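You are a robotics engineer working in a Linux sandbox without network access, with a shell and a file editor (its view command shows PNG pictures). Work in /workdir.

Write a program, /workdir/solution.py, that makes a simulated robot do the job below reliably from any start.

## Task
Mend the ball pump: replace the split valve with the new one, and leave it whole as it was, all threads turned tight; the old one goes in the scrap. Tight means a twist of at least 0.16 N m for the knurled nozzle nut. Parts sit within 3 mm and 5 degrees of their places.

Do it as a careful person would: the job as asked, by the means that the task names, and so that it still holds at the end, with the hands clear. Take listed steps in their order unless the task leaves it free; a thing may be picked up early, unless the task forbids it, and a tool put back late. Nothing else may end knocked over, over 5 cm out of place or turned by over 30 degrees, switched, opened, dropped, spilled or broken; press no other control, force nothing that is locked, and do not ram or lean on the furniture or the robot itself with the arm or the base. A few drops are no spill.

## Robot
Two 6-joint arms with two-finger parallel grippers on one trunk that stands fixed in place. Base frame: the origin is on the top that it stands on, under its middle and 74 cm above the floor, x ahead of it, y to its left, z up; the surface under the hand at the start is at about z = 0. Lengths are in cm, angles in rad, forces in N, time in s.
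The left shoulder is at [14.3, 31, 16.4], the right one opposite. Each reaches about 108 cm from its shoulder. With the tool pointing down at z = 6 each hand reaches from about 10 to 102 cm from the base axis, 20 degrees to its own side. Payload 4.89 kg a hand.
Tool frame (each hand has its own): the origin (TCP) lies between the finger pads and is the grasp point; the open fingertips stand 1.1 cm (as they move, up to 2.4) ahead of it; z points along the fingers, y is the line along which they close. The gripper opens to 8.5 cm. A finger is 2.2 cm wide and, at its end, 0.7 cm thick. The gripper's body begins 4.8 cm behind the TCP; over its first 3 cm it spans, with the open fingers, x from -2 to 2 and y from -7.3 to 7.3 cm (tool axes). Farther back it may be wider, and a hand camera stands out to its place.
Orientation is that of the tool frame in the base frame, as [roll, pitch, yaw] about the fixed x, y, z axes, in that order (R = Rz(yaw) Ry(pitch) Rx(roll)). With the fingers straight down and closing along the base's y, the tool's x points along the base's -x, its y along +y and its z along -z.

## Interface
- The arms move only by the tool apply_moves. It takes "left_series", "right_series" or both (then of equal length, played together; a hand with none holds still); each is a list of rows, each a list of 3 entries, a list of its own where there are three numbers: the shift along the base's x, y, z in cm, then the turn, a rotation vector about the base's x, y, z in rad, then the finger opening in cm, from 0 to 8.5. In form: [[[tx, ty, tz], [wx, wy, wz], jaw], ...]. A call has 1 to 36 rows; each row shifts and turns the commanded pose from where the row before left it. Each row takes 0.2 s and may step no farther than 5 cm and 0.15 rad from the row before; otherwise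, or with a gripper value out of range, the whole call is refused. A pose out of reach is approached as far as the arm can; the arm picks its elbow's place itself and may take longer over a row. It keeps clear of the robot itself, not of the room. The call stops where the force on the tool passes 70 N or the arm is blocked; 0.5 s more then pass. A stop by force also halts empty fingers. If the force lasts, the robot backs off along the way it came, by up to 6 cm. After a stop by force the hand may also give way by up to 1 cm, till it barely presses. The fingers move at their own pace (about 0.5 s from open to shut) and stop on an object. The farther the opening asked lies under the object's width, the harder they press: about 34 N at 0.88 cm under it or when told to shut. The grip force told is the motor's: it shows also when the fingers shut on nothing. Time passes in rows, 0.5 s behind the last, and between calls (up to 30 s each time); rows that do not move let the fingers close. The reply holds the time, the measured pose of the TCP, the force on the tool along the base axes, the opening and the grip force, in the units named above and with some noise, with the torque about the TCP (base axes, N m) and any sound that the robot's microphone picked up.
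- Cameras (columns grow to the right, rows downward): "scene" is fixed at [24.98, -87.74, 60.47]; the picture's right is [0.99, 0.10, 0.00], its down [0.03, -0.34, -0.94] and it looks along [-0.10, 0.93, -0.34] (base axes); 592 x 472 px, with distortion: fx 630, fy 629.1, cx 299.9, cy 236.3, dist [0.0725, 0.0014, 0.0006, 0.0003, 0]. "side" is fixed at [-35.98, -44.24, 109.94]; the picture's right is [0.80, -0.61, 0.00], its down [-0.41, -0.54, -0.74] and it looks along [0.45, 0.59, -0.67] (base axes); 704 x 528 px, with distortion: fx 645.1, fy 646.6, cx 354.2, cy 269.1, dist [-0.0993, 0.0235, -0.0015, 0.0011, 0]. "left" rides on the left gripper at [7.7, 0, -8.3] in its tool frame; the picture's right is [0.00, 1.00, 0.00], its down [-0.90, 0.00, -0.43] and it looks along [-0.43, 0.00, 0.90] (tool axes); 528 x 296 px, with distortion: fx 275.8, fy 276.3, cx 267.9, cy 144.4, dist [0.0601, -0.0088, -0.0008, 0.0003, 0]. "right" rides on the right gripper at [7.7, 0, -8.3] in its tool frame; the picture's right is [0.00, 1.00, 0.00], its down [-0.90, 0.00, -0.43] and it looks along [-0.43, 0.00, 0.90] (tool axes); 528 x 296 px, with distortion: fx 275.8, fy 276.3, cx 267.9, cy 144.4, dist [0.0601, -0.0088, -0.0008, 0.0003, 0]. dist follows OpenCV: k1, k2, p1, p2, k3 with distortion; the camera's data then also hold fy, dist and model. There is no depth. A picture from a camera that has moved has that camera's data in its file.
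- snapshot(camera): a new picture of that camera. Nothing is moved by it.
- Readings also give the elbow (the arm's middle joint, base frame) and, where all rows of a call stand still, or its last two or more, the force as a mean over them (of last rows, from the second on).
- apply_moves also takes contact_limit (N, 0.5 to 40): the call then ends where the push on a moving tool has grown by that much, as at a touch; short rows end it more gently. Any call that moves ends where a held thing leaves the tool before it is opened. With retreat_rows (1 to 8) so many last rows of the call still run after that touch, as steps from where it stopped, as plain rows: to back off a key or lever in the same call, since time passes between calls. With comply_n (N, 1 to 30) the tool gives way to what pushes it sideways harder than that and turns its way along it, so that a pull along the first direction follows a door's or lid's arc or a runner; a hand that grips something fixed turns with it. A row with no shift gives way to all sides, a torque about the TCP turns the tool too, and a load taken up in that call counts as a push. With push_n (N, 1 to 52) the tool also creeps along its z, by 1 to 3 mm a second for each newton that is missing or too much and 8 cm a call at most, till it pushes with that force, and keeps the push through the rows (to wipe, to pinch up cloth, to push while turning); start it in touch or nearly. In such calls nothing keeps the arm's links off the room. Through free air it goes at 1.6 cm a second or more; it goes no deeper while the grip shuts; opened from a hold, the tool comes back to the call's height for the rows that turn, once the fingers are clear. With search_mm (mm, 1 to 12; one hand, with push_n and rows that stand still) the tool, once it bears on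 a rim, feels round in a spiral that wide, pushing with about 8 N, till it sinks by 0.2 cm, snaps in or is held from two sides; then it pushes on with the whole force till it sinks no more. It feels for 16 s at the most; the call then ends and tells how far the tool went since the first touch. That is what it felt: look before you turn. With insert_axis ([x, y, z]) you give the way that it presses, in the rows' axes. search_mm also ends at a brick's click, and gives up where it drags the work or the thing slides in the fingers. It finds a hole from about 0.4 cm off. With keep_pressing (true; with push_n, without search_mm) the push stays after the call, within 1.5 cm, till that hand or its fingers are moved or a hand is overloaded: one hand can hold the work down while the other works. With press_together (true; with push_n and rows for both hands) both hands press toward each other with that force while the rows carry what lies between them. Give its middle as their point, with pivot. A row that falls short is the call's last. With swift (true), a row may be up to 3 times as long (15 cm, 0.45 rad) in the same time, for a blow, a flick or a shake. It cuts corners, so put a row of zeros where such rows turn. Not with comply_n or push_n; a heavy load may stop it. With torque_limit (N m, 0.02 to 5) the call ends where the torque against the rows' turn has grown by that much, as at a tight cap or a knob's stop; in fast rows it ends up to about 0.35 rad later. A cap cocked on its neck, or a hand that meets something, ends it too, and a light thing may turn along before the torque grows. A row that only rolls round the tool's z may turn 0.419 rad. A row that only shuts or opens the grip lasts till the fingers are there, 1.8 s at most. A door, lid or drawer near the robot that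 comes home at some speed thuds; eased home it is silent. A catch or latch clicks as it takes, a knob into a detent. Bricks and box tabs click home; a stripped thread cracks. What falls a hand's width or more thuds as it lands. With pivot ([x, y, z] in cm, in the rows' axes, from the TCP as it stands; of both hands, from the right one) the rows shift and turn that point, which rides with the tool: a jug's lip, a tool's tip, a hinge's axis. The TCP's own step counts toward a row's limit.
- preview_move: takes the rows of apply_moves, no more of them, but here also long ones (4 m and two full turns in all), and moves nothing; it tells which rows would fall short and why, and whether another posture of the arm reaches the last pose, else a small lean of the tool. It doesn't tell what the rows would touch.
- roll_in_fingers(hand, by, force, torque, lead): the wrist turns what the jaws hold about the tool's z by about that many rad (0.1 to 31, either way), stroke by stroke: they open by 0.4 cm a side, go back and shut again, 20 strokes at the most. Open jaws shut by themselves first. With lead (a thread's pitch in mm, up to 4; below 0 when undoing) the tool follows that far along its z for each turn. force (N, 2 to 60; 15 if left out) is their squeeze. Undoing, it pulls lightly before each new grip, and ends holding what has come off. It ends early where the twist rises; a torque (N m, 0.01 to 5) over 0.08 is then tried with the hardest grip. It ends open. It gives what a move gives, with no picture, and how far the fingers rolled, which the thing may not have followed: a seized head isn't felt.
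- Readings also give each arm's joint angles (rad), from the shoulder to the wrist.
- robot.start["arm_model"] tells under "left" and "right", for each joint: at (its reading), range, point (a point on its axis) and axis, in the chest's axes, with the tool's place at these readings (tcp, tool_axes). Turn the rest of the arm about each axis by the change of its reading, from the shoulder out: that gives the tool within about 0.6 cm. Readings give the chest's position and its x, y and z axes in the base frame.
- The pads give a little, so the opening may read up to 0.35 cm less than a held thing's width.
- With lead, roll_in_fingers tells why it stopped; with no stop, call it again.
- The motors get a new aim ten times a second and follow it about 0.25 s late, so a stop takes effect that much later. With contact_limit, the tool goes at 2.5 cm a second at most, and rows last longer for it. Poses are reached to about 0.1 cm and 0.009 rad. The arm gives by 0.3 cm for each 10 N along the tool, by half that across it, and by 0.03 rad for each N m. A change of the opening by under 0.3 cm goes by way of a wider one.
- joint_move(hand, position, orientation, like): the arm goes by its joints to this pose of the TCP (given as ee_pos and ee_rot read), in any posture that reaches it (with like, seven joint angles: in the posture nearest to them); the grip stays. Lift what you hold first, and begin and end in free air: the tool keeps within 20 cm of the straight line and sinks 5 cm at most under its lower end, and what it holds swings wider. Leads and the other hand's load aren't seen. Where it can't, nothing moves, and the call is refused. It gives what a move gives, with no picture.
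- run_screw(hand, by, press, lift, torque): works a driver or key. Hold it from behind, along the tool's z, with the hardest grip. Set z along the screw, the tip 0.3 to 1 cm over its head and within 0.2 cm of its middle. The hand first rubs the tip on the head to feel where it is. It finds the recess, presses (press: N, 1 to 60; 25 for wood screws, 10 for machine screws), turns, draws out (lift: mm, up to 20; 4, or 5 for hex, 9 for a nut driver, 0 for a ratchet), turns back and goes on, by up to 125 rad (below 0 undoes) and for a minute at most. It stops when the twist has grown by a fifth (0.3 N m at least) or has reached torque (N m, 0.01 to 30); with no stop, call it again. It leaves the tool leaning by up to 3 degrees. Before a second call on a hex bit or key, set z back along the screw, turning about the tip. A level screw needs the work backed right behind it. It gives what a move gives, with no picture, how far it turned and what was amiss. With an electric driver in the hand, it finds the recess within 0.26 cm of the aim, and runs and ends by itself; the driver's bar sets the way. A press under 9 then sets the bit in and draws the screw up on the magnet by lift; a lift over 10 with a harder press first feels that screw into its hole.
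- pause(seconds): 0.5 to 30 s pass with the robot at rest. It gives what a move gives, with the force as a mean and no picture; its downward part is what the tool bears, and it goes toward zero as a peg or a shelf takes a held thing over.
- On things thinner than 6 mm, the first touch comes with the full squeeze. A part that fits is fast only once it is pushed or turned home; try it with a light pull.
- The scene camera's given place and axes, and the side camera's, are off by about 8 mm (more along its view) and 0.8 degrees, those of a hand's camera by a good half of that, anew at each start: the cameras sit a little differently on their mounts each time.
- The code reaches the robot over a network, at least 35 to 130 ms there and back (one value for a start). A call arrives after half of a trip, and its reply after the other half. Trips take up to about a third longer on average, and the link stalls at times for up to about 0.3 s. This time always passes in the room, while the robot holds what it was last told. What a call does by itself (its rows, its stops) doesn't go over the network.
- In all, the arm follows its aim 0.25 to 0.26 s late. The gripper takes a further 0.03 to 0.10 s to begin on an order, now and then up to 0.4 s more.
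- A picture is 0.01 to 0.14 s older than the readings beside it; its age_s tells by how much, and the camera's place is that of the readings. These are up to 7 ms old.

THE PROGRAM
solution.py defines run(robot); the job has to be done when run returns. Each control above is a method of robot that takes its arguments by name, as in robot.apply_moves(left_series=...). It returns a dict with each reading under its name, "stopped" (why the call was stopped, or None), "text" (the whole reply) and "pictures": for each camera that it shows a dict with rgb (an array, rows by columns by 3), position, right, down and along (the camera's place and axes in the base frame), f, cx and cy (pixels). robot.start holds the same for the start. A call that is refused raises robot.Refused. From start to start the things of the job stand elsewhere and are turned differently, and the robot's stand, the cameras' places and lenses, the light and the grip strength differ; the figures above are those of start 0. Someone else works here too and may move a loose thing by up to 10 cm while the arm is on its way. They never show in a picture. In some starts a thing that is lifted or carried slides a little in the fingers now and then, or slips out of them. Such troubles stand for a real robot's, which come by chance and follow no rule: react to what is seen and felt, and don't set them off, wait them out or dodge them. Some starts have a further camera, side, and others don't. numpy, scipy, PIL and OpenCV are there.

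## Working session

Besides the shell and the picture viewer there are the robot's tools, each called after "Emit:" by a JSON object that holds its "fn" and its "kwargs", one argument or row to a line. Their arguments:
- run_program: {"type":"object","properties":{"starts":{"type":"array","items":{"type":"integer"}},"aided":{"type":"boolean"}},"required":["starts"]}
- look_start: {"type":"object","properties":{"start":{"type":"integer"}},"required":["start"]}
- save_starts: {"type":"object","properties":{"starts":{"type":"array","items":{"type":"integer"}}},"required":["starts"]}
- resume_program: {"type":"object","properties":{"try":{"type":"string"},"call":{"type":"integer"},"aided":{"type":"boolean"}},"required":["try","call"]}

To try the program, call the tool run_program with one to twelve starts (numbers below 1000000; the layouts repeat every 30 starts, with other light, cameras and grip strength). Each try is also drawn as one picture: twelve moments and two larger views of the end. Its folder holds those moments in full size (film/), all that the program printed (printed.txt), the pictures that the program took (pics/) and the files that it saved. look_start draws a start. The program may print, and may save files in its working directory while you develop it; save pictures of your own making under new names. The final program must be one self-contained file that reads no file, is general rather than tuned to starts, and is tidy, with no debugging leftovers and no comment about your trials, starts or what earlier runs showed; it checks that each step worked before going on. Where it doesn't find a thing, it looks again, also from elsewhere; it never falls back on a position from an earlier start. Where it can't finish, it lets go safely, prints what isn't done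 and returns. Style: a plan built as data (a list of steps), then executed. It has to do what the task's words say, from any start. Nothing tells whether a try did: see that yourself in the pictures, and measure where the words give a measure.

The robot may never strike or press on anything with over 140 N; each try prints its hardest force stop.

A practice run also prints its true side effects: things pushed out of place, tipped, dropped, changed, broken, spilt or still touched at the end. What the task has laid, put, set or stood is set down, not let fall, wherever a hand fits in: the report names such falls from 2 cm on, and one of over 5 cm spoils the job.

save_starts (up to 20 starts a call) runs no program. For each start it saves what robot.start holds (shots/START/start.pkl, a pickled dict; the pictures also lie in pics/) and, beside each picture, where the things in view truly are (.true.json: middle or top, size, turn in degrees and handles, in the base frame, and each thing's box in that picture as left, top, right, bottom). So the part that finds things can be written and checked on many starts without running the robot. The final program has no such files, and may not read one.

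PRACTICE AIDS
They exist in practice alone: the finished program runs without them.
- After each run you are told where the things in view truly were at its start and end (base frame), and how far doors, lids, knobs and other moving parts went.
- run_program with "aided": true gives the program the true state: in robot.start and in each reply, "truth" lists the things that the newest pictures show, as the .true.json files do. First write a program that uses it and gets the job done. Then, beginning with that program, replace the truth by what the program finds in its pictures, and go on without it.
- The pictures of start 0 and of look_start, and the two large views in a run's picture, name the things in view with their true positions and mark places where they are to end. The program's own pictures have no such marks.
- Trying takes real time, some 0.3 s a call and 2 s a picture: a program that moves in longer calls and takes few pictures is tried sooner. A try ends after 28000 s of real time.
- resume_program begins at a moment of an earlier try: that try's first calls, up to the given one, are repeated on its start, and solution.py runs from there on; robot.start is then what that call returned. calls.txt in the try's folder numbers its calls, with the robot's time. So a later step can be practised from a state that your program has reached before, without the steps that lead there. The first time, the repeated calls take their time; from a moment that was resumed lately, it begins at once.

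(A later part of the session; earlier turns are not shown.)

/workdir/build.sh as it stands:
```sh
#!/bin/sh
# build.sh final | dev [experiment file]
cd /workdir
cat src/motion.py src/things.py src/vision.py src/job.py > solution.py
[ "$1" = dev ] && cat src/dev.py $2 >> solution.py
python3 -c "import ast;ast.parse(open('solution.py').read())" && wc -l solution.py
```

View /workdir/runs/040_start323/film.png

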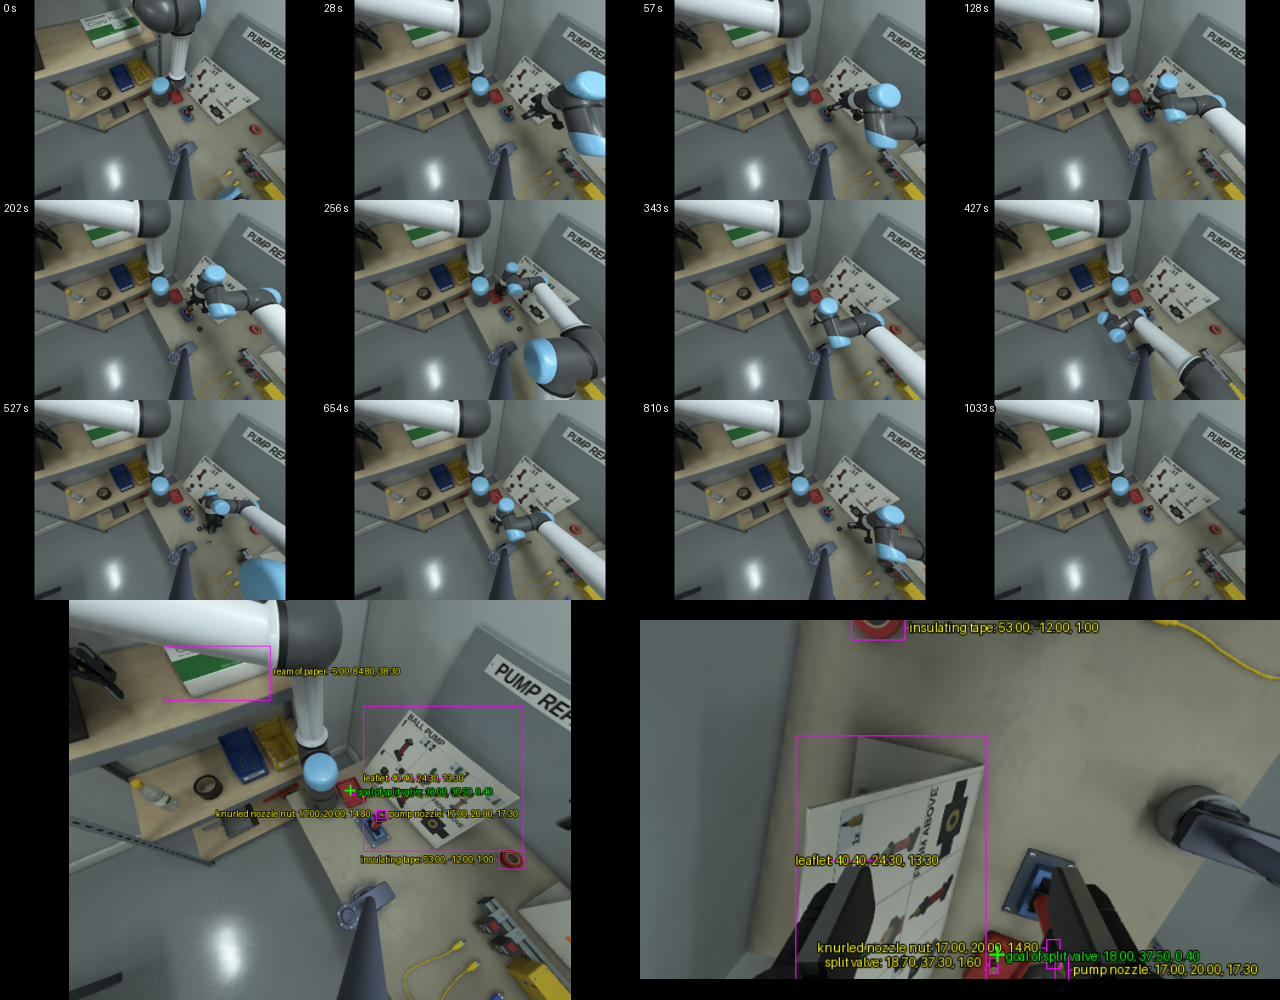

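```bash
cd /workdir && ./build.sh final && md5sum solution.py && awk 'length>120{print FILENAME": "FNR}' solution.py; python3 -m pyflakes solution.py 2>&1 | head; grep -n -i -E "truth|open\(|pickle|debug|start [0-9]|trial|earlier run" solution.py; cat src/motion.py
```

```text
1709 solution.py
12b8df9562e32538e1a76959b1a6156b  solution.py
python3.13: No module named pyflakes
"""Mends the ball pump: nut and nozzle off, split valve into the scrap, new valve in, nozzle on, nut tight.

The right arm does the work and its camera the seeing; the left arm only gets out of the way. The camera is
calibrated on the screws of the pump's plate, and things are found by matching painted models of them with its
pictures. PLAN, at the end, lists the steps, each with the check that tells whether it is done.
Lengths are in cm, angles in rad, forces in N.
"""
from collections import Counter, namedtuple
from dataclasses import dataclass
from itertools import chain, combinations, product

import cv2
import numpy as np
from scipy.optimize import least_squares
from scipy.spatial.transform import Rotation

UP = np.array([0.0, 0.0, 1.0])


class Setback(Exception):
    """An attempt at a step has not worked."""


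# ---------------------------------------------------------------- geometry

def unit(v):
    return np.asarray(v, float) / np.linalg.norm(v)


def turn(vector):
    return Rotation.from_rotvec(vector).as_matrix()


def turn_between(a, b):
    """Rotation vector that takes the orientation a to b."""
    return Rotation.from_matrix(b @ a.T).as_rotvec()


def level(angle):
    return np.array([np.cos(angle), np.sin(angle), 0.0])


def at_height(p, z):
    return np.array([p[0], p[1], z], float)


def raised(pose, height):
    return pose[0] + height * UP, pose[1]


def backed(pose, distance):
    return pose[0] - distance * pose[1][:, 2], pose[1]


def alike(a, b):
    """Whether two poses are much the same."""
    return np.abs(a[0] - b[0]).max() < 2.5 and np.abs(a[1] - b[1]).max() < 0.3


def apart(a, b):
    """Distance of two points as seen from above."""
    return float(np.hypot(a[0] - b[0], a[1] - b[1]))


def pointing_down(heading, lean=0.0):
    """Tool orientation whose camera faces `heading`, the fingers leant that way by `lean`."""
    return turn(heading * UP) @ turn([0, -lean, 0]) @ np.diag([-1.0, 1.0, -1.0])


class Block:
    """An obstacle: a box whose upright edges may be rounded, up to a cylinder."""

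    def __init__(self, centre, half, radius=0.0, axes=np.eye(3)):
        self.centre, self.half = np.array(centre, float), np.array(half, float)
        self.radius, self.axes = radius, axes

    def distance(self, points):
        q = np.abs((points - self.centre) @ self.axes) - self.half
        flat = np.hypot(np.maximum(q[:, 0], 0), np.maximum(q[:, 1], 0))
        flat += np.minimum(q[:, :2].max(axis=1), 0) - self.radius
        outside = np.hypot(np.maximum(flat, 0), np.maximum(q[:, 2], 0))
        return outside + np.minimum(np.maximum(flat, q[:, 2]), 0)

    def outline(self):
        """Points that span it."""
        corners = np.array(list(product((-1, 1), repeat=3))) * self.half
        rim = self.radius * np.array([level(k * np.pi / 6) for k in range(12)])
        return self.centre + (corners[:, None] + rim).reshape(-1, 3) @ self.axes.T


class Patches:
    """An obstacle of even height that covers the table wherever a map round the centre is not free."""
    STEP, REACH, HEIGHT = 0.5, 60, 8.0

    def __init__(self, centre, free):
        self.centre = centre
        free = cv2.morphologyEx(free.astype(np.uint8), cv2.MORPH_CLOSE, np.ones((3, 3)))
        self.margin = cv2.distanceTransform(free, cv2.DIST_L2, 3) * self.STEP

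    def distance(self, points):
        cells = ((points - self.centre)[:, :2] + self.REACH) / self.STEP
        x, y = np.clip(cells.round().astype(int), 0, len(self.margin) - 1).T
        return np.hypot(self.margin[y, x], np.maximum(points[:, 2] - self.HEIGHT, 0))


def column(p, radius, height):
    return Block(at_height(p, height / 2), [0, 0, height / 2], radius)


# ---------------------------------------------------------------- the robot's own build

RIGHT_FOOT, LEFT_FOOT = np.array([6.0, -42.0, 0.0]), np.array([6.0, 42.0, 0.0])
SHOULDER = RIGHT_FOOT + 16.4 * UP
UPPER_ARM, FOREARM, STRETCH_LIMIT = 42.5, 39.2, 80.7
WRIST_ASIDE, WRIST_LINK, TOOL_LENGTH = 13.4, 10.0, 24.2
ROLL_LIMIT = 2.85
FINGERTIP = 2.38
WIDE_OPEN = 8.5
ROBOT_BLOCKS = [
    column(LEFT_FOOT, 7.6, 24),
    column([0, 0], 5.6, 8),                                                         # the mast's foot,
    Block([-2.5, 0, 9.5], [10, 3.3, 1.8]),                                          # its bracket
    Block([-8, 0, 42], [0, 0, 34], 2.6, turn([0, -0.23, 0])),                       # and the mast
    Block([-11, 32.5, 66], [0, 0, 24], 6.5, turn(-2.6 * UP) @ turn([0, 1.05, 0])),  # the left forearm, parked
]


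def wrist_axes(p, z):
    """The right arm's sideways axis and its last link but one, for a tool at p along z."""
    reach = p - TOOL_LENGTH * z - RIGHT_FOOT
    pan = np.arctan2(reach[1], reach[0]) - np.arcsin(min(1, WRIST_ASIDE / np.hypot(*reach[:2])))
    aside = level(pan + np.pi / 2)
    return aside, unit(np.cross(z, aside))


def arm_span(p, R):
    """From the right shoulder to the far end of the forearm."""
    aside, link = wrist_axes(p, R[:, 2])
    return p - TOOL_LENGTH * R[:, 2] - WRIST_LINK * link - WRIST_ASIDE * aside - SHOULDER


def within_reach(pose):
    """The pose, drawn toward the shoulder if the arm doesn't get that far."""
    span = arm_span(*pose)
    return pose[0] - max(0, np.linalg.norm(span) - STRETCH_LIMIT) * unit(span), pose[1]


def wrist_roll(p, R):
    link = wrist_axes(p, R[:, 2])[1]
    return np.arctan2(np.cross(R[:, 0], link) @ R[:, 2], -link @ R[:, 0])


def with_roll(p, z, roll):
    """The tool pose at p along z, the wrist at this roll."""
    x = -turn(roll * z) @ wrist_axes(p, z)[1]
    return p, np.column_stack([x, np.cross(z, x), z])


def between(a, b, share):
    """The pose a share of the way from a to b that keeps the wrist's roll inside its range."""
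    z = unit(a[1][:, 2] + share * (b[1][:, 2] - a[1][:, 2]))
    return with_roll(a[0] + share * (b[0] - a[0]), z, (1 - share) * wrist_roll(*a) + share * wrist_roll(*b))


def poses_along(a, b, step=4.0, eased=False):
    """The rows' poses from a to b; eased, they start and end slowly."""
    spin = max(np.linalg.norm(turn_between(a[1], b[1])), abs(wrist_roll(*b) - wrist_roll(*a)))
    count = int(np.ceil(max(np.linalg.norm(b[0] - a[0]) / step, spin / 0.14, 0.1) * (1.5 if eased else 1)))
    while True:
        shares = np.arange(1, count) / count
        if eased:
            shares = shares ** 2 * (3 - 2 * shares)
        poses = [a] + [between(a, b, share) for share in shares] + [b]
        if all(np.linalg.norm(turn_between(u[1], v[1])) < 0.145 for u, v in zip(poses, poses[1:])):
            return poses[1:]
        count += 1 + count // 8


def poses_through(stops, step):
    """The rows' poses from the first stop through the others, as far as the arm reaches."""
    legs = [(a, b) for a, b in zip(stops, stops[1:]) if np.abs(b[0] - a[0]).sum() + np.abs(b[1] - a[1]).sum() > 0.01]
    return [within_reach(pose) for a, b in legs for pose in poses_along(a, b, step, eased=True)]


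def finger_balls(p, R, jaw):
    """Balls (x, y, z, radius) that fill the two pads."""
    tip = FINGERTIP - 1.3 * (jaw / WIDE_OPEN) ** 3
    balls = np.array([[x, side * (jaw / 2 + 0.4), tip - back, 0.5]
                      for side in (-1, 1) for x in (-0.65, 0.65) for back in (0.5, 1.5, 2.5)])
    return np.column_stack([balls[:, :3] @ R.T + p, balls[:, 3]])


def body_balls(p, R, jaw):
    """Balls (x, y, z, radius) that fill the right gripper behind its pads, the wrist and the forearm."""
    balls = [[0, 0, -7, 2.4], [8.2, 0, -9.8, 2.1], [5.3, 0, -11, 1.2], [-4.2, 0, -10.2, 2.2]]
    balls += [[0, 0, z, 4.0] for z in (-12, -15, -18, -21, -24, -27)]
    for side in (-1, 1):
        balls += [[0, side * (jaw / 2 + 1.3), -2.8, 1.9], [0, side * (jaw / 4 + 3.3), -5.2, 2.0],
                  [0, side * 4.6, -8, 2.1]]
    balls = np.array(balls, float)
    balls[:, :3] = balls[:, :3] @ R.T + p
    aside, link = wrist_axes(p, R[:, 2])
    span = arm_span(p, R)
    inner, length = SHOULDER + span, np.linalg.norm(span)
    outer = inner + WRIST_ASIDE * aside
    bend = np.arccos(np.clip((FOREARM ** 2 + length ** 2 - UPPER_ARM ** 2) / (2 * FOREARM * length), -1, 1))
    to_elbow = -turn(bend * aside) @ unit(span)
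    links = [outer + k * link for k in (-2, 4)] + [inner + k * aside for k in (-1.5, 4, 9)]
    links += [inner + k * to_elbow for k in range(6, 36, 6)]
    return np.vstack([balls, np.column_stack([links, np.full(len(links), 4.6)])])


def gap(balls, blocks):
    return min([(b.distance(balls[:, :3]) - balls[:, 3]).min() for b in blocks], default=np.inf)


def tool_pose(model, joints):
    """The tool's pose in the chest's axes at these joint angles."""
    R, p = np.eye(3), np.zeros(3)
    for axis, point, change in zip(model['axis'], model['point'], np.subtract(joints, model['at'])):
        step = turn(change * np.array(axis))
        p, R = p + R @ (point - step @ point), R @ step
    return p + R @ model['tcp'], R @ np.transpose(model['tool_axes'])


def as_rows(poses, jaw):
    return [[(b[0] - a[0]).tolist(), turn_between(a[1], b[1]).tolist(), float(jaw)]
            for a, b in zip(poses, poses[1:])]


class Hand:
    """One arm. It keeps track of the commanded pose, from which the rows count."""

    def __init__(self, robot, side):
        self.robot, self.side, self.reply = robot, side, robot.start
        self.aim, self.trail = self.pose, []
        self.jaw = min(WIDE_OPEN, self.reading('width'))

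    def reading(self, name):
        return np.array(self.reply[f'{self.side}_{name}'], float)

    @property
    def pose(self):
        return self.reading('ee_pos'), Rotation.from_euler('xyz', self.reading('ee_rot')).as_matrix()

    @property
    def stopped(self):
        return self.reply['stopped'] or ''

    def miss(self, goal):
        p, R = self.pose
        return max(np.linalg.norm(p - goal[0]), 15 * np.linalg.norm(turn_between(goal[1], R)))

    def play(self, poses, **options):
        self.reply = self.robot.apply_moves(**{f'{self.side}_series': as_rows(poses, self.jaw)}, **options)

    def follow(self, poses, rest=1, **options):
        """Goes through the poses, then stands for `rest` rows. Tells whether it got there."""
        self.trail = [self.aim] + list(poses)
        poses = self.trail + [self.trail[-1]] * rest
        for first in range(0, len(poses) - 1, 36):
            stretch = poses[first:first + 37]
            goal = stretch[-1]
            self.play(stretch, **options)
            if not self.stopped and not options and self.miss(goal) > 0.22:
                self.play([goal] * 3)
            if self.stopped or self.miss(goal) > 0.5:
                self.aim = self.pose
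                return False
            p, R = self.pose
            self.aim = goal[0] + 0.3 * (p - goal[0]), turn(0.3 * turn_between(goal[1], R)) @ goal[1]
        return True

    def retrace(self):
        """Goes back the way it came, from where the last move has ended."""
        self.follow(self.trail[np.argmin([self.miss(pose) for pose in self.trail])::-1])

    def move(self, p, R=None, step=3.0, **options):
        """A straight move. With a contact limit it goes at an even pace, else eased."""
        goal = np.array(p, float), self.aim[1] if R is None else R
        return self.follow(poses_along(self.aim, goal, step, eased=not options), **options)

    def can_follow(self, poses):
        """Asks the robot whether the arm gets through these poses without meeting itself."""
        poses = [self.aim] + list(poses)
        if len(poses) > 37:
            poses = [poses[i] for i in np.linspace(0, len(poses) - 1, 37).round().astype(int)]
        reply = self.robot.preview_move(**{f'{self.side}_series': as_rows(poses, self.jaw)})
        return 'fall short' not in reply['text']

    def set_jaw(self, jaw):
        self.jaw = float(np.clip(jaw, 0, WIDE_OPEN))
        self.follow([], rest=3)

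    def feel_in(self, push, width):
        """Presses down and feels round for the hole."""
        self.follow([], rest=5, push_n=push, search_mm=width)
        self.aim = self.pose

    def roll(self, **options):
        """Turns what is between the fingers, stroke by stroke. Tells how far they rolled."""
        self.reply = self.robot.roll_in_fingers(hand=self.side, **options)
        self.aim = self.pose
        return abs(self.reply['fingers rolled'])

    def sweep_joints(self, postures):
        """Goes through the postures, each joint at an even pace."""
        model = self.robot.start['arm_model'][self.side]
        poses = [tool_pose(model, self.reading('joint angles'))]
        for a, b in zip([self.reading('joint angles')] + postures, postures):
            count = max(1, int(np.abs(np.subtract(b, a)).max() / 0.055 + 1))
            poses += [tool_pose(model, q) for q in np.linspace(a, b, count + 1)[1:]]
        shift, twist = self.aim[0] - poses[0][0], self.aim[1] @ poses[0][1].T
        return self.follow([(p + shift, twist @ R) for p, R in poses[1:]])
```

```bash
cd /workdir && cat src/things.py
```

```text
# ---------------------------------------------------------------- the things of the job

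Place = namedtuple('Place', 'foot axis')
Solid = namedtuple('Solid', 'owner material points')


def posture(place):
    return 'upright' if place.axis[2] > 0.7 else 'inverted' if place.axis[2] < -0.7 else 'lying'


def by_its_ends(axis):
    """Whether the fingers close along this axis, given in the tool's frame."""
    return abs(axis[1]) > 0.7


def yaw_of(vector):
    return float(np.arctan2(vector[1], vector[0]))


def circle(centre, axis, radius):
    across = unit(np.cross(axis, [1, 0, 0] if abs(axis[0]) < 0.7 else [0, 1, 0]))
    angles = np.linspace(0, 2 * np.pi, 20, endpoint=False)[:, None]
    return centre + radius * (np.cos(angles) * across + np.sin(angles) * np.cross(axis, across))


def oblong(centre, yaw, length, width):
    corners = [[i * length / 2, j * width / 2, 0] for i in (-1, 1) for j in (-1, 1)]
    return centre + corners @ turn(yaw * UP).T


@dataclass(eq=False)
class Part:
    """A turned part. Heights count from its foot."""
    name: str
    sections: list        # from the foot up: material and rings as (height, radius)
    width: float          # where the fingers hold it
    grip: float           # height of the fingertips
    seat: float           # height of its foot over the table when it is in the pump
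    rest: float = 0.0     # it lies this much over its seat until it is screwed down
    bore: tuple = ()      # radius of the hole through it, at its foot and at its top
    droop: float = 0.0    # lying on its side, its top end points down by this angle

    @property
    def height(self):
        return self.sections[-1][1][-1][0]

    @property
    def radius(self):
        return max(r for _, rings in self.sections for _, r in rings)

    @property
    def material(self):
        return self.sections[0][0]

    def middle(self, place):
        return place.foot + self.height / 2 * place.axis

    def widths(self, axis):
        """The least and the most that it measures between the pads, with this axis in the tool's frame."""
        return (min(self.width, self.height), self.height) if by_its_ends(axis) else (self.width, 2 * self.radius)

    def lying(self, middle, yaw, floor):
        axis = np.cos(self.droop) * level(yaw) - np.sin(self.droop) * UP
        return Place(at_height(at_height(middle, 0) - self.height / 2 * axis, floor + self.radius), axis)

    def reversed(self, place):
        return Place(place.foot + self.height * place.axis, -place.axis)

    def outline(self, place):
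        return np.vstack([circle(place.foot + h * place.axis, place.axis, r)
                          for _, rings in self.sections for h, r in rings])

    def solids(self, place, eye):
        """Its convex pieces, the one farthest from the eye first."""
        foot, axis = place
        pieces = [Solid(self, material, np.vstack([circle(foot + h * axis, axis, r) for h, r in rings]))
                  for material, rings in self.sections]
        if (eye - self.middle(place)) @ axis < 0:
            pieces.reverse()
        if self.bore:
            ends = [circle(foot + h * axis, axis, r) for h, r in zip((0, self.height), self.bore)]
            pieces.append(Solid(self, 'hole', np.vstack(ends)))
        return pieces


VALVE_RINGS = [(0, 0.55), (0.15, 0.7), (2.25, 0.7), (2.4, 0.55)]
OLD_VALVE = Part('split valve', [('brown', VALVE_RINGS)], width=1.4, grip=1.42, seat=13.6)
NEW_VALVE = Part('new valve', [('green', VALVE_RINGS)], width=1.4, grip=1.42, seat=13.6)
NOZZLE = Part('nozzle', [('brass', [(0, 1.15), (0.25, 1.15)]),
                         ('brass', [(0.25, 0.95), (2.25, 0.95), (2.75, 0.5)]),
                         ('brass', [(2.75, 0.5), (3.7, 0.45)]),
                         ('black', [(3.7, 0.4), (4.1, 0.4), (4.9, 0.18)])],
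              width=1.9, grip=0.5, seat=14.8, droop=0.11)
NUT = Part('nozzle nut', [('black', [(0, 1.62), (1.8, 1.62)])],
           width=3.25, grip=0.25, seat=13.9, rest=0.48, bore=(1.2, 1.0))
HEAD_TOP, NECK_TOP, FLANGE_TOP = 13.6, 14.8, 15.05
PITCH_MM, THREAD_ANGLE = 1.6, 6 * np.pi
TIGHT_TWIST, LOOSENING_TWIST = 0.25, 0.6
WORKING_RANGE, ROLLING_RANGE = 36, 60
PLATE_SIZE, HOLDER_SIZE, SCREW_SPACING = (13.2, 8.6, 0.6), (9.2, 4.4, 2.6), (11.37, 6.82, 0.8)
TRAY_SIZE, TRAY_FLOOR = (12.0, 9.0, 2.8), 0.4
LEAFLET_LEAN, LEAFLET_WIDTH, LEAFLET_LENGTH = 0.49, 42.0, 30.0


def rests_upside_down(lift):
    """Upside down, the nut comes to rest this far over its seat, with its lip on the nozzle's flange."""
    return -0.35 < NUT.seat + lift - FLANGE_TOP < 0.4


def pump_solids(spot, yaw, stack, eye, lift=0.0):
    """The pump's head with these parts on it, the last one raised by `lift`, in the order of painting."""
    def drum(owner, material, radius, low, high):
        return Solid(owner, material, np.vstack([circle(at_height(spot, z), UP, radius) for z in (low, high)]))

    head = [oblong(at_height(spot, z), yaw, 3.3, 3.3) for z in (12.6, HEAD_TOP)]
    solids = [Solid('head', 'black', np.vstack(head)), drum('neck', 'brass', 1.2, HEAD_TOP, NECK_TOP),
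              drum('bore', 'dark', 0.75, NECK_TOP, NECK_TOP)]
    for part in stack:
        foot = at_height(spot, part.seat + (lift if part is stack[-1] else 0))
        if part is NOZZLE:
            solids += NOZZLE.solids(Place(foot, UP), eye)
        elif part is NUT:
            top = foot[2] + NUT.height
            solids.append(drum(NUT, 'black', NUT.radius, foot[2], top))
            if rests_upside_down(lift):
                solids.append(drum(NOZZLE, 'brass', NUT.bore[0], top, top))
            solids.append(drum(NOZZLE, 'brass', 0.95, top, max(top, NECK_TOP + 2.25)))
            solids += NOZZLE.solids(Place(at_height(spot, NECK_TOP), UP), eye)[2:]
        else:
            solids.append(drum(part, part.material, 0.68, max(NECK_TOP, foot[2]), foot[2] + part.height - 0.07))
    return solids


def box(spot, yaw, size):
    return Block(at_height(spot, size[2] / 2), np.array(size) / 2, 0, turn(yaw * UP))


def tray_solids(x, y, yaw):
    corners = [oblong([x, y, z], yaw, TRAY_SIZE[0] - 0.2, TRAY_SIZE[1] - 0.2) for z in (0, TRAY_SIZE[2])]
    return [Solid('tray', 'red', np.vstack(corners))]


class Bench:
    """Where the things on the table were last seen."""

    def __init__(self):
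        self.plate = None     # middle and yaw of the plate that holds the pump
        self.pump = None      # the pump's axis at its top, where it has some play
        self.stack = []       # the parts on the pump, from the bottom up
        self.lift = 0.0       # how far the uppermost is over its seat
        self.loose = {}       # the places of parts that are neither on the pump nor in the hand
        self.tray = None      # middle and yaw
        self.leaflet = None   # middle of the lower edge, yaw and width
        self.covered = None   # all that was not plainly bare table at first sight
        self.clutter = None   # what stands farther from the pump than the things of the job

    def mounted(self, part):
        """The place of a part on the pump."""
        lift = self.lift if part is self.stack[-1] and self.lift > 0.2 else 0.0
        place = Place(at_height(self.pump, part.seat + lift), UP)
        return part.reversed(place) if part is NUT and rests_upside_down(lift) else place

    def places(self):
        return {**self.loose, **{part: self.mounted(part) for part in self.stack}}

    def seated(self, part):
        return part in self.stack and (part is not self.stack[-1] or self.lift < part.rest + 0.25)

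    def floor(self, p):
        """The height of what a thing at p stands on."""
        for thing, size, height in ((self.tray, TRAY_SIZE, TRAY_FLOOR), (self.plate, HOLDER_SIZE, HOLDER_SIZE[2]),
                                    (self.plate, PLATE_SIZE, PLATE_SIZE[2])):
            if thing and np.all(np.abs((p - thing[0]) @ turn(thing[1] * UP))[:2] < np.array(size[:2]) / 2):
                return height
        return 0.0

    def tall_things(self):
        blocks = list(ROBOT_BLOCKS)
        if self.plate:
            blocks += [column(self.pump, 2.2, HEAD_TOP), column(self.pump, 1.2, NECK_TOP)]
        if self.leaflet:
            edge, yaw, width = self.leaflet
            axes = turn(yaw * UP) @ turn([0, LEAFLET_LEAN, 0])
            half = np.array([4.0, width / 2, LEAFLET_LENGTH / 2])
            blocks.append(Block(edge + axes @ (half * [1, 0, 1]), half, 0, axes))
        return blocks

    def screens(self):
        """Convex bodies behind which the table cannot be seen."""
        mounted = [column(self.pump, part.radius, part.seat + part.height + 0.6) for part in self.stack]
        return [block.outline() for block in self.tall_things() + mounted]

    def low_things(self):
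        """Convex bodies on which a part may stand."""
        things = (self.plate, PLATE_SIZE), (self.plate, HOLDER_SIZE), (self.tray, TRAY_SIZE)
        return [box(*thing, size).outline() for thing, size in things if thing]

    def obstacles(self, but=None):
        blocks = self.tall_things() + ([self.clutter] if self.clutter else [])
        if self.plate:
            blocks += [box(*self.plate, PLATE_SIZE), box(*self.plate, HOLDER_SIZE)]
        if self.tray:
            middle, axes = at_height(self.tray[0], TRAY_SIZE[2] / 2), turn(self.tray[1] * UP)
            for k, side in product((0, 1), (-1, 1)):
                half = np.array(TRAY_SIZE) / 2
                centre = middle + side * (half[k] - 0.2) * axes[:, k]
                half[k] = 0.25
                blocks.append(Block(centre, half, 0, axes))
        for part, place in self.places().items():
            if part is not but:
                middle, across, up = part.middle(place), part.radius, part.height / 2
                if posture(place) == 'lying':
                    across, up = max(across, up), across
                blocks.append(column(middle, across, middle[2] + up))
        return blocks
```

```bash
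cd /workdir && sed -n 1,164p src/job.py; echo ......; sed -n 275,520p src/job.py
```

```text
# ---------------------------------------------------------------- grasps

Option = namedtuple('Option', 'cost stops jaw')  # the hand comes down onto the first stop, then goes on
HEADINGS = np.pi / 2 + np.arange(-12, 12) * np.pi / 12
LEANS = 0, 0.1, -0.1, 0.2, -0.2, 0.3, -0.3, 0.4, -0.4, 0.6, -0.6, 0.8, -0.8, -1.0
PAD_HALF_WIDTH, PAD_CLEARANCE = 1.1, 0.17
RIGHTING_LEAN = -0.87
APPROACH, SQUEEZE, CLEAR_HEIGHT = 8.0, 1.0, 27.0
AT_EASE = np.array([38.0, -2.0, 42.0]), pointing_down(1.9, -0.1)


def grasp(part, place, heading, lean=0.0, shift=0.0, rise=0.0):
    """The tool pose that holds the part, the pads clear of what it rests on.

    The pads are shifted sideways by `shift`. On a lying part the heading counts from the part's axis,
    and the fingertips may stay higher by `rise`."""
    lying = posture(place) == 'lying'
    heading += yaw_of(place.axis) if lying else 0
    R = pointing_down(heading, lean)
    dip = PAD_HALF_WIDTH * abs(np.sin(lean))
    if lying:
        along = part.height / 2
        if not by_its_ends(place.axis @ R):
            along = min(along, 1.0 if lean <= RIGHTING_LEAN + 0.15 else 1.55)
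        tip = at_height(place.foot + along * place.axis, place.foot[2] - part.radius + PAD_CLEARANCE + max(dip, rise))
    else:
        tip = part.middle(place) + (part.grip - part.height / 2) * UP
        tip = tip + R[:, 0] * max(0, PAD_CLEARANCE + dip - part.grip) / (R[2, 0] if dip else 1)
    return tip + shift * level(heading) - FINGERTIP * R[:, 2], R


def ways_to_grasp(part, place):
    """The grasps with their costs and the jaw's extra width. Those from which the part can be stood up cost least."""
    if posture(place) == 'lying':
        righting, rises = [0.0], (0, part.radius - 0.55)
        headings = [(4, side + skew, abs(skew)) for side in (0, np.pi) for skew in (0, 0.25, -0.25, 0.5, -0.5)]
        headings += [(6, np.pi / 2, 0), (6, -np.pi / 2, 0)]
    else:
        righting, rises = HEADINGS if posture(place) == 'inverted' else [], [0]
        headings = [(4 * (posture(place) == 'inverted'), heading, 0) for heading in HEADINGS]
    ways = []
    for (cost, heading, skew), lean, shift, rise in product(headings, LEANS, (0, 0.6, -0.6), rises):
        cost += 3 * abs(lean) + 12 * skew + 6 * abs(shift) + 3 * bool(rise)
        ways.append((cost, 2.4 * skew, (heading, lean, shift, rise)))
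    if part is not OLD_VALVE:
        ways += [(0, 0, (heading, RIGHTING_LEAN + more)) for heading in righting for more in (0, 0.08)]
    return ways


# ---------------------------------------------------------------- the work

class Work:
    """The right hand with its camera, and what it can do at the bench."""

    def __init__(self, robot):
        self.robot, self.bench = robot, Bench()
        self.hand, self.left = Hand(robot, 'right'), Hand(robot, 'left')
        self.camera = None
        self.chosen = None        # where the hand was last to go
        self.shunned = []         # such poses that have led to nothing
        self.held = None          # the part in the fingers
        self.hold = None          # its place in the tool's frame
        self.parked = self.surveyed = self.scrapped = self.tight = self.scrap_checked = False

    # ---- moving

    def held_place(self, pose):
        p, R = pose
        return Place(p + R @ self.hold.foot, R @ self.hold.axis)

    def room(self, pose, jaw, blocks):
        """How clear the gripper and arm are of these obstacles and of the table."""
        body = body_balls(*pose, jaw)
        return min(gap(body, blocks), (body[:, 2] - body[:, 3]).min() + 1, 3 * gap(finger_balls(*pose, jaw), blocks))

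    def room_to_carry(self, poses, blocks):
        """The least clearance of the hand and what it holds in these poses; the count ends when there is none."""
        least = np.inf
        for pose in poses:
            least = min(least, self.room(pose, self.hand.jaw, blocks))
            if self.held:
                foot, axis = self.held_place(pose)
                balls = np.array([[*(foot + h * axis), self.held.radius] for h in (0.5, self.held.height - 0.5)])
                least = min(least, gap(balls, blocks), balls[:, 2].min() - 1.8)
            if least < 0:
                return 0
        return least

    def route(self, goal):
        """The poses on the way to the goal: up, across at the lowest clear height, and down.

        Where a leaning tool would have to go much higher, it crosses pointing straight down."""
        start, blocks, crossings = self.hand.aim, self.bench.obstacles(), []
        lowest = max(start[0][2], goal[0][2])
        heights = [lowest] + [z for z in (8, 11, 15, 20, 25, 29, 34, 40) if z > lowest]
        for height, straight in sorted(product(heights, (False, True)), key=lambda way: way[0] + 12 * way[1]):
            stops = [(at_height(p, height), R) for p, R in (start, goal)]
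            if straight:
                stops[1:1] = [with_roll(p, -UP, wrist_roll(p, R)) for p, R in stops]
            crossings.append((self.room_to_carry(poses_through(stops, 2), blocks), height, stops))
            if crossings[-1][0] > 1.2:
                break
        return poses_through([start, *max(crossings, key=lambda crossing: crossing[:2])[2], goal], 3)

    def go(self, goal):
        self.confirm(self.hand.follow(self.route(goal)))

    def rise(self, height):
        """Lifts the hand, but no higher than it takes to be clear of the pump."""
        height = np.clip(CLEAR_HEIGHT - self.hand.aim[0][2], 0, height)
        self.move(*within_reach(raised(self.hand.aim, height)), step=1.5)

    def move(self, p, R=None, **options):
        self.confirm(self.hand.move(p, R, **options))

    def touch_down(self, z, limit=3):
        """Sinks gently to the height z at the most. Tells whether something stopped it."""
        self.hand.move(at_height(self.hand.aim[0], z), step=0.15, contact_limit=limit)
        self.confirm()
        return bool(self.hand.stopped)

    def confirm(self, arrived=True):
        """Makes sure that the held part is still there and that the hand got where it was sent."""
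        if self.held and ('left the tool' in self.hand.stopped
                          or self.hand.reading('width') < self.held.widths(self.hold.axis)[0] - 0.45):
            part, self.held = self.held, None
            raise Setback(f'the {part.name} has slipped out of the fingers')
        if not arrived:
            reason = self.hand.stopped or 'it fell short'
            self.hand.retrace()
            raise Setback(f'the hand did not get where it was sent ({reason})')

    def room_for(self, option, blocks):
        """The least clearance on the option's way; the count ends as soon as there is none."""
        stops, least = option.stops, np.inf
        poses = [within_reach(raised(stops[0], z)) for z in (9, 6, 3)] + [stops[0]]
        poses += [pose for a, b in zip(stops, stops[1:]) for pose in poses_along(a, b, 2.7)]
        for pose in reversed(poses):
            if abs(wrist_roll(*pose)) > ROLL_LIMIT or np.linalg.norm(arm_span(*pose)) > STRETCH_LIMIT + 0.1:
                return 0
            least = min(least, self.room(pose, option.jaw, blocks))
            if least < 0:
                break
        return least

    def choose(self, options, but=None):
        """The index of the option with the best mix of low cost and clearance that the arm can reach."""
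        blocks, ranked = self.bench.obstacles(but), []
        costs = [option.cost + 5 * sum(alike(option.stops[-1], pose) for pose in self.shunned) for option in options]
        for index in np.argsort(costs, kind='stable'):
            if sum(merit < costs[index] - 2.5 for merit, _ in ranked) >= 12:
                break
            room = self.room_for(options[index], blocks)
            if room > 0.25:
                ranked.append((costs[index] - min(room, 2.5) + 0.12 * abs(wrist_roll(*options[index].stops[0])), index))
        for _, index in sorted(ranked)[:15]:
            stops = options[index].stops
            poses = self.route(stops[0]) + [pose for a, b in zip(stops, stops[1:]) for pose in poses_along(a, b)]
            if self.hand.can_follow(poses):
                self.chosen = stops[-1]
                return index
        raise Setback('there is no room for the hand')
......
        def views():
            if self.bench.tray:
                yield self.look_at(self.bench.tray[0], 33, 0.2)
            yield from self.sweep()

        for view in views():
            tray = find_tray(view, self.bench, self.held_outline(view))
            if tray:
                self.bench.tray = tray
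                return
        raise Setback('the scrap tray is nowhere to be seen')

    def held_outline(self, view):
        return [self.held.outline(self.held_place(view.tool))] if self.held else []

    def check_hold(self):
        """Takes a picture and sees how far the held part has slid along the fingers."""
        view = self.look()
        place, along = self.held_place(view.tool), view.tool[1][:, 2]

        def model(x):
            return self.held.solids(Place(place.foot + x[0] * along, place.axis), view.eye)

        canvas = Canvas(view, model([0]), 1.3)
        slide = canvas.fit(model, [0], [0.4])
        if canvas.agreement(model(slide)) > 0.25 and abs(slide[0]) < 1.8:
            self.hold = Place(self.hold.foot + slide[0] * UP, self.hold.axis)
        return view

    # ---- handling

    def close_on(self, part, place):
        """Grips the part. The pads centre it and square it up."""
        p, R = self.hand.pose
        axis = place.axis @ R
        width, widest = part.widths(axis)
        self.hand.set_jaw(width - SQUEEZE)
        if not width - 0.35 < self.hand.reading('width') < widest + 0.3:
            raise Setback(f'the fingers have not closed on the {part.name}')
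        p, R = self.hand.pose
        axis = unit(axis * ([0, 1, 0] if by_its_ends(axis) else [1, 0, 1]))
        self.held, self.hold = part, Place((part.middle(place) - p) @ R * [1, 0, 1] - part.height / 2 * axis, axis)

    def let_go(self):
        """Opens the fingers a little and lifts them clear."""
        width = self.held.widths(self.hold.axis)[1] if self.held else self.hand.reading('width')
        self.held = None
        self.hand.set_jaw(width + 1.0)
        self.rise(6)

    def reach_on_pump(self, part):
        """Brings the open fingers round the uppermost part on the pump. Returns that part's place."""
        bench = self.bench
        place = bench.mounted(part)
        self.hand.jaw = 2 * part.radius + 1.8
        poses = [grasp(part, place, heading) for heading in HEADINGS]
        index = self.choose([Option(0, [pose], self.hand.jaw) for pose in poses], part)
        self.go(raised(poses[index], 4.5))
        pump, _, certainty = sight_pump(self.look(), bench, bench.stack)
        if certainty < 0.4:
            raise Setback(f'the {part.name} is not seen on the pump')
        bench.pump = pump
        place = bench.mounted(part)
        pose = grasp(part, place, HEADINGS[index])
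        self.move(*raised(pose, 2.2))
        self.move(*pose, step=0.4, contact_limit=8)
        return place

    def unscrew(self):
        """Turns the nut off its thread and takes it. The pump is loose in its holder: it must not rise too."""
        hand, turned = self.hand, 0.0
        place = Place(at_height(self.bench.pump, NUT.seat + NUT.rest), UP)
        p, R = grasp(NUT, place, yaw_of(-hand.aim[1][:, 0]))
        caught = self.bench.lift > NUT.rest / 3
        for _ in range(6):
            if caught:  # on the very start of the thread, it has to go in a little before it turns back
                hand.roll(by=2.5, lead=PITCH_MM, force=30, torque=TIGHT_TWIST)
            turned += hand.roll(by=-12, force=30, torque=LOOSENING_TWIST)
            caught = bool(hand.stopped)
            if caught or turned < THREAD_ANGLE + 4:
                continue
            self.move(p, R)
            hand.set_jaw(NUT.width - SQUEEZE)
            self.move(p + 0.8 * UP, step=0.3)
            if nozzle_lift(self.look(), self.bench) < 0.3:
                self.close_on(NUT, Place(place.foot + 0.8 * UP, UP))
                return
            self.move(p, step=0.2)
            hand.set_jaw(NUT.width + 1.8)
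            caught = True
        raise Setback('the nut does not come off')

    def take_off(self, part):
        place = self.reach_on_pump(part)
        if part is NUT and self.bench.seated(NUT):
            self.unscrew()
        else:
            self.close_on(part, place)
        self.bench.stack.remove(part)
        self.bench.lift = 0.0
        self.rise(self.pump_top() + 1.5 - self.held.outline(self.held_place(self.hand.aim))[:, 2].min())

    def pump_top(self):
        return max([NECK_TOP] + [part.seat + part.height for part in self.bench.stack])

    def pick_up(self, part):
        """Takes a loose part, after a last look from close by."""
        for _ in range(4):
            place, ways, options = self.find(part), [], []
            for cost, extra, way in ways_to_grasp(part, place):
                pose = grasp(part, place, *way)
                for margin in (1.8, 0.8):
                    jaw = part.widths(place.axis @ pose[1])[1] + extra + margin
                    ways.append(way)
                    options.append(Option(cost + 1.8 - margin, [backed(pose, APPROACH), pose], jaw))
            index = self.choose(options, part)
            self.hand.jaw = options[index].jaw
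            self.go(options[index].stops[0])
            for distance in (3.2, 1.6):
                place = check_place(self.look(), self.bench, part, place)
                if not place:
                    break
                self.bench.loose[part] = place
                pose = grasp(part, place, *ways[index])
                self.move(*backed(pose, distance))
            else:
                self.hand.move(*pose, step=0.4, contact_limit=8)
                if self.hand.miss(pose) < 0.7:
                    self.close_on(part, place)
                    del self.bench.loose[part]
                    self.rise(0.5)
                    self.move(*backed(self.hand.aim, APPROACH - 0.5))
                    return
            self.move(*options[index].stops[0])
            self.shun_last_choice()
        raise Setback(f'the {part.name} is not where the fingers would close')

    def upright_lean(self):
        """The lean of the tool at which the held part is upright. Held by its ends, it counts as lying."""
        axis = self.hold.axis
        return np.pi / 2 + self.held.droop if by_its_ends(axis) else float(np.arctan2(-axis[0], -axis[2]))

    def resting_lean(self):
        """The lean at which the held part comes to rest squarely, and how far from upright it is then."""
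        lean = self.upright_lean()
        swing = next(swing for swing in (0, np.pi / 2 + self.held.droop, np.pi) if abs(lean) - swing < 0.95)
        return lean - np.sign(lean) * swing, swing

    def placing(self, foot, heading, lean):
        R = pointing_down(heading, lean)
        return foot - R @ self.hold.foot, R

    def resting(self, spot, heading, lean):
        """The tool pose at which the held part touches down, its middle over the spot."""
        R = pointing_down(heading, lean)
        place = self.held_place((np.zeros(3), R))
        return spot - at_height(self.held.middle(place), self.held.outline(place)[:, 2].min()), R

    def free_spots(self):
        """Spots of bare table, first those that are roomy and on the arm's side of the pump."""
        bench = self.bench
        spots = np.array([bench.plate[0] + [x, y, 0] for y, x in product(range(-30, 31, 2), repeat=2)])
        low = np.min([block.distance(spots + UP) for block in bench.obstacles() + [bench.covered]], axis=0)
        high = np.min([block.distance(spots + 9 * UP) for block in bench.tall_things()], axis=0)
        handy = bench.plate[0] + 13 * unit(RIGHT_FOOT - bench.plate[0])
        merit = np.minimum(low, 7) + np.minimum(high, 11) - 0.25 * np.linalg.norm(spots - handy, axis=1)
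        free = []
        for k in np.argsort(-merit):
            if low[k] > 3 and all(apart(spots[k], spot) > 3 for spot in free):
                free.append(spots[k])
        return free

    def lower(self, p, R):
        """Sets the held part down, and lets go once it is felt to stand."""
        self.move(p + 1.6 * UP, R)
        if not self.touch_down(p[2] - 1.2):
            raise Setback(f'the {self.held.name} meets nothing to stand on')
        self.bench.loose[self.held] = self.held_place(self.hand.pose)
        self.let_go()

    def set_down(self):
        """Stands the held part on the table. If the grasp doesn't allow that, leaves it ready to be stood up."""
        part, taken = self.held, []
        lean, swing = self.resting_lean()
        jaw = part.widths(self.hold.axis)[1] + 1.8
        for _ in range(4):
            spots = [spot for spot in self.free_spots() if all(apart(spot, other) > 5 for other in taken)][:60]
            ways, options = [], []
            for (rank, spot), heading in product(enumerate(spots), HEADINGS):
                pose = self.resting(spot, heading, lean)
                options.append(Option(0.15 * rank + 12 * bool(swing), [pose], jaw))
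                if swing:
                    place = self.held_place(pose)
                    righting = grasp(part, place, 0.0 if posture(place) == 'lying' else heading, RIGHTING_LEAN)
                    options.append(Option(0.15 * rank, [pose, righting, backed(righting, APPROACH + 1.5)], jaw))
                ways += [(spot, heading)] * (len(options) - len(ways))
            index = self.choose(options)
            spot, heading = ways[index]
            self.go(raised(options[index].stops[0], 6))
            view = self.check_hold()
            if is_bare(view, spot, self.held_outline(view)):
                self.lower(*self.resting(spot, heading, lean))
                return
            taken.append(spot)
        raise Setback('there is no free spot on the table')

    def take(self, part):
        if part in self.bench.stack:
            self.take_off(part)
        else:
            self.pick_up(part)

    def take_upright(self, part):
        """Gets the part into the hand, held from above along its axis."""
        swing = np.inf
        for _ in range(8):
            laid, before = self.chosen, swing
            self.take(part)
            if abs(self.upright_lean()) < 0.25:
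                return
            swing = self.resting_lean()[1]
            if swing == before:  # laying it down like that has brought it no nearer to standing
                self.shunned.append(laid)
            self.set_down()
        raise Setback(f'the {part.name} cannot be stood upright')

    # ---- the steps

    def park(self):
        """Swings the left arm round behind its base, out of the right one's way."""
        hand, left = self.hand, self.left
        hand.move(at_height(hand.aim[0], 42))
        self.move(*AT_EASE)

        def arm_at(pan, lift, elbow):
            return [pan, lift, 0, elbow, lift + elbow, np.pi / 2, joints[6]]

        joints = left.reading('joint angles')
        if joints[0] < -1.2:
            left.follow([(at_height(left.aim[0], z), left.aim[1]) for z in np.linspace(left.aim[0][2], 47, 5)[1:]])
            joints = left.reading('joint angles')
            way = [arm_at(-1.9, joints[1], joints[3]), arm_at(-2.88, 0, 1.25)]
        else:
            pan = max(joints[0], -0.4)
            way = [arm_at(pan, joints[1], joints[3]), arm_at(pan, -0.3, 0.85),
                   arm_at(2.6, -0.3, 0.85), arm_at(2.6, 0.15, 0.9)]
```

```bash
cd /workdir && sed -n 521,900p src/job.py
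```

```text
        left.sweep_joints(way)
        self.parked = abs(left.reading('joint angles')[0] - way[-1][0]) < 0.25

    def survey(self):
        """Finds the pump, calibrates the camera on its plate, and finds the other things."""
        bench = self.bench = Bench()
        self.hand.jaw = WIDE_OPEN
        for x, y in ((20, 18), (22, -6), (38, 12), (26, 34)):
            self.go((np.array([x, y, 40.0]), pointing_down(0, -0.4)))
            view = self.look()
            bench.plate = find_plate(view, bench)
            if bench.plate:
                break
        else:
            raise Setback('the pump is nowhere to be seen')
        bench.pump, bench.stack = bench.plate[0], [OLD_VALVE, NOZZLE, NUT]
        sightings = []

        def take_in(view):
            middle, yaw = bench.plate
            sightings.append((view, find_screws(view, middle, yaw + np.arange(-3, 4) * 0.02, 2.0)[2]))

        take_in(view)
        for distance, slant, heading in ((42, 0.3, 0), (43, 0.45, np.pi / 2), (42, 0.3, np.pi), (42, 0.15, 4.2)):
            self.go(self.camera.pose_to_see(bench.pump, distance, heading, slant))
            take_in(self.look())
        bench.plate = calibrate(self.camera, sightings, *bench.plate)[:2]
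        bench.pump, overviews = bench.plate[0], [view for view, _ in sightings]
        bench.leaflet = find_leaflet(points_in_space(overviews), bench.pump)
        bench.covered, bench.clutter = map_table(overviews, bench.pump)
        for slant, heading in ((0.5, np.pi), (0.6, np.pi / 2), (0.5, 0)):
            take_in(self.look_at(bench.pump, 30, slant, heading))
        *plate, miss = calibrate(self.camera, sightings, *bench.plate)
        bench.plate, bench.pump = tuple(plate), plate[0]
        if miss > 0.5 or sum(np.isfinite(screws[:, 0]).sum() for _, screws in sightings) < 16:
            raise Setback('the pictures of the plate do not agree')
        self.inspect()
        bench.tray = next(filter(None, (find_tray(view, bench) for view in overviews)), None)
        if not bench.tray:
            self.find_tray()
        if NEW_VALVE not in bench.stack:
            for place in leads_in(overviews[:4], bench, NEW_VALVE, WORKING_RANGE)[:1]:
                bench.loose[NEW_VALVE] = place
            self.find(NEW_VALVE)
        self.surveyed = True

    def set_aside(self, part):
        if part not in self.bench.stack:
            self.find(part)
            return
        self.take_off(part)
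        self.set_down()
        self.inspect()

    def scrap(self, part):
        bench = self.bench
        self.find_tray()
        self.take(part)
        square = self.resting_lean()[0]
        for _ in range(3):
            middle, yaw = bench.tray
            spots = [at_height(middle + turn(yaw * UP) @ [x, y, 0], TRAY_FLOOR)
                     for x in (0, -2.2, 2.2) for y in (0, -1.2, 1.2)]
            ways = list(product(spots, HEADINGS, square + np.array([0, 0.2, -0.2])))
            options = [Option(3 * abs(lean - square) + 0.25 * apart(spot, middle), [self.resting(spot, heading, lean)],
                              part.widths(self.hold.axis)[1] + 1.6) for spot, heading, lean in ways]
            way = ways[self.choose(options)]
            self.go(raised(self.resting(*way), 10))
            view = self.check_hold()
            tray = find_tray(view, bench, self.held_outline(view))
            if tray and apart(tray[0], middle) < 0.9 and abs(np.sin(tray[1] - yaw)) < 0.15:
                self.lower(*self.resting(*way))
                self.scrapped = self.in_scrap(part)
                self.inspect()
                return
            self.find_tray()
        raise Setback('the scrap tray is not where it was')

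    def in_scrap(self, part):
        return self.bench.floor(part.middle(self.find(part))) == TRAY_FLOOR

    def seat(self, part):
        """Puts the part on the pump and sees that it has gone home."""
        bench, hand = self.bench, self.hand
        if OLD_VALVE in bench.stack:
            raise Setback('the split valve is still in the pump')
        if part in bench.stack:
            self.set_aside(part)
        self.take_upright(part)
        lean = self.upright_lean()
        over = at_height(bench.pump, self.pump_top() + 3)
        options = [Option(0, [self.placing(foot, heading, lean) for foot in (over, at_height(over, part.seat))],
                          2 * part.radius + 1.0) for heading in HEADINGS]
        heading = HEADINGS[self.choose(options)]
        self.go(self.placing(over, heading, lean))
        for _ in range(3):
            view = self.check_hold()
            pump, _, certainty = sight_pump(view, bench, bench.stack, self.held_outline(view))
            if certainty < 0.3:
                raise Setback('the top of the pump is not seen')
            bench.pump = pump
            p, R = self.placing(at_height(pump, part.seat + part.rest), heading, lean)
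            self.move(self.placing(at_height(pump, self.pump_top() + 0.6), heading, lean)[0], R, step=1)
            self.touch_down(p[2] - 0.9)
            for _ in range(2):
                if hand.pose[0][2] > p[2] + 0.45:
                    hand.feel_in(6, 4)
                    self.confirm()
            if hand.pose[0][2] < p[2] + (1.0 if part is NUT else 0.45):
                self.let_go()
                self.inspect()
                return
            self.move(at_height(hand.aim[0], p[2] + over[2] - part.seat - part.rest), step=1)
            self.go(self.placing(over, heading, lean))
        raise Setback(f'the {part.name} does not go home')

    def tighten(self, part):
        hand = self.hand
        self.reach_on_pump(part)
        hand.set_jaw(part.width - SQUEEZE)
        self.touch_down(hand.aim[0][2] - 0.6)
        for _ in range(4):
            hand.roll(by=12, lead=PITCH_MM, force=30, torque=TIGHT_TWIST)
            if hand.stopped:
                break
        firm = 'torque asked for' in hand.stopped
        self.let_go()
        self.inspect()
        self.tight = firm and part in self.bench.stack and self.bench.lift < part.rest / 3
        if firm and not self.tight:
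            self.set_aside(part)

    def check_scrap(self):
        self.find_tray()
        self.scrapped = self.scrap_checked = self.in_scrap(OLD_VALVE)

    def withdraw(self):
        self.go(AT_EASE)

    def is_away(self):
        return not self.held and self.hand.miss(AT_EASE) < 3

    def recover(self):
        """After a setback: frees the hand and sees what is on the pump."""
        self.shun_last_choice()
        if self.held:
            self.rise(7)
            self.set_down()
        else:
            self.let_go()
        if self.surveyed:
            self.inspect()

    def give_up(self):
        """Lowers what is still held onto whatever is under it, and takes the hand away."""
        if self.held:
            self.touch_down(0)
            self.let_go()
        self.withdraw()


# ---------------------------------------------------------------- the plan

Step = namedtuple('Step', 'task action arguments done vital', defaults=[True])  # without a vital step the work ends


def is_off(part):
    """While the split valve is in the pump, the part has to be off it and found."""
    return lambda work: OLD_VALVE not in work.bench.stack or part in work.bench.loose


def is_seated(part):
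    return lambda work: work.bench.seated(part)


PLAN = [
    Step('move the left arm out of the way', Work.park, [], lambda work: work.parked),
    Step('find the pump, the new valve and the scrap tray', Work.survey, [], lambda work: work.surveyed),
    Step('unscrew the nut and set it aside', Work.set_aside, [NUT], is_off(NUT)),
    Step('lift the nozzle off and set it aside', Work.set_aside, [NOZZLE], is_off(NOZZLE)),
    Step('put the split valve in the scrap', Work.scrap, [OLD_VALVE], lambda work: work.scrapped, vital=False),
    Step('put the new valve in', Work.seat, [NEW_VALVE], is_seated(NEW_VALVE)),
    Step('put the nozzle back', Work.seat, [NOZZLE], is_seated(NOZZLE)),
    Step('put the nut back', Work.seat, [NUT], is_seated(NUT)),
    Step('turn the nut tight', Work.tighten, [NUT], lambda work: work.tight),
    Step('see that the split valve is still in the scrap', Work.check_scrap, [], lambda work: work.scrap_checked,
         vital=False),
    Step('take the hand away', Work.withdraw, [], Work.is_away),
]
ATTEMPTS = 12


def attempt(work, action, arguments=(), times=1):
    """Tries the action up to so many times, until it goes without a setback. Tells whether it did."""
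    for _ in range(times):
        try:
            action(work, *arguments)
            return True
        except (Setback, work.robot.Refused, cv2.error, ValueError) as setback:
            print(f'Setback: {setback}.')
    return False


def execute(work, plan):
    """Always goes on with the first step that is not done. Returns the steps that it has not got through."""
    attempts = Counter()
    while True:
        due = [step for step in plan if not step.done(work) and (step.vital or attempts[step.task] < ATTEMPTS)]
        if not due:
            return []
        step = due[0]
        if attempts[step.task] == ATTEMPTS or work.held:
            attempt(work, Work.give_up, times=2)
            return plan[plan.index(step):-1]
        attempts[step.task] += 1
        if not attempt(work, step.action, step.arguments):
            attempt(work, Work.recover, times=3)


def run(robot):
    work = Work(robot)
    left_over = execute(work, PLAN)
    undone = '; '.join(step.task for step in PLAN if step in left_over or not step.done(work))
    print(f'Not done: {undone}.' if undone else 'The pump is mended and the split valve is in the scrap.')
```

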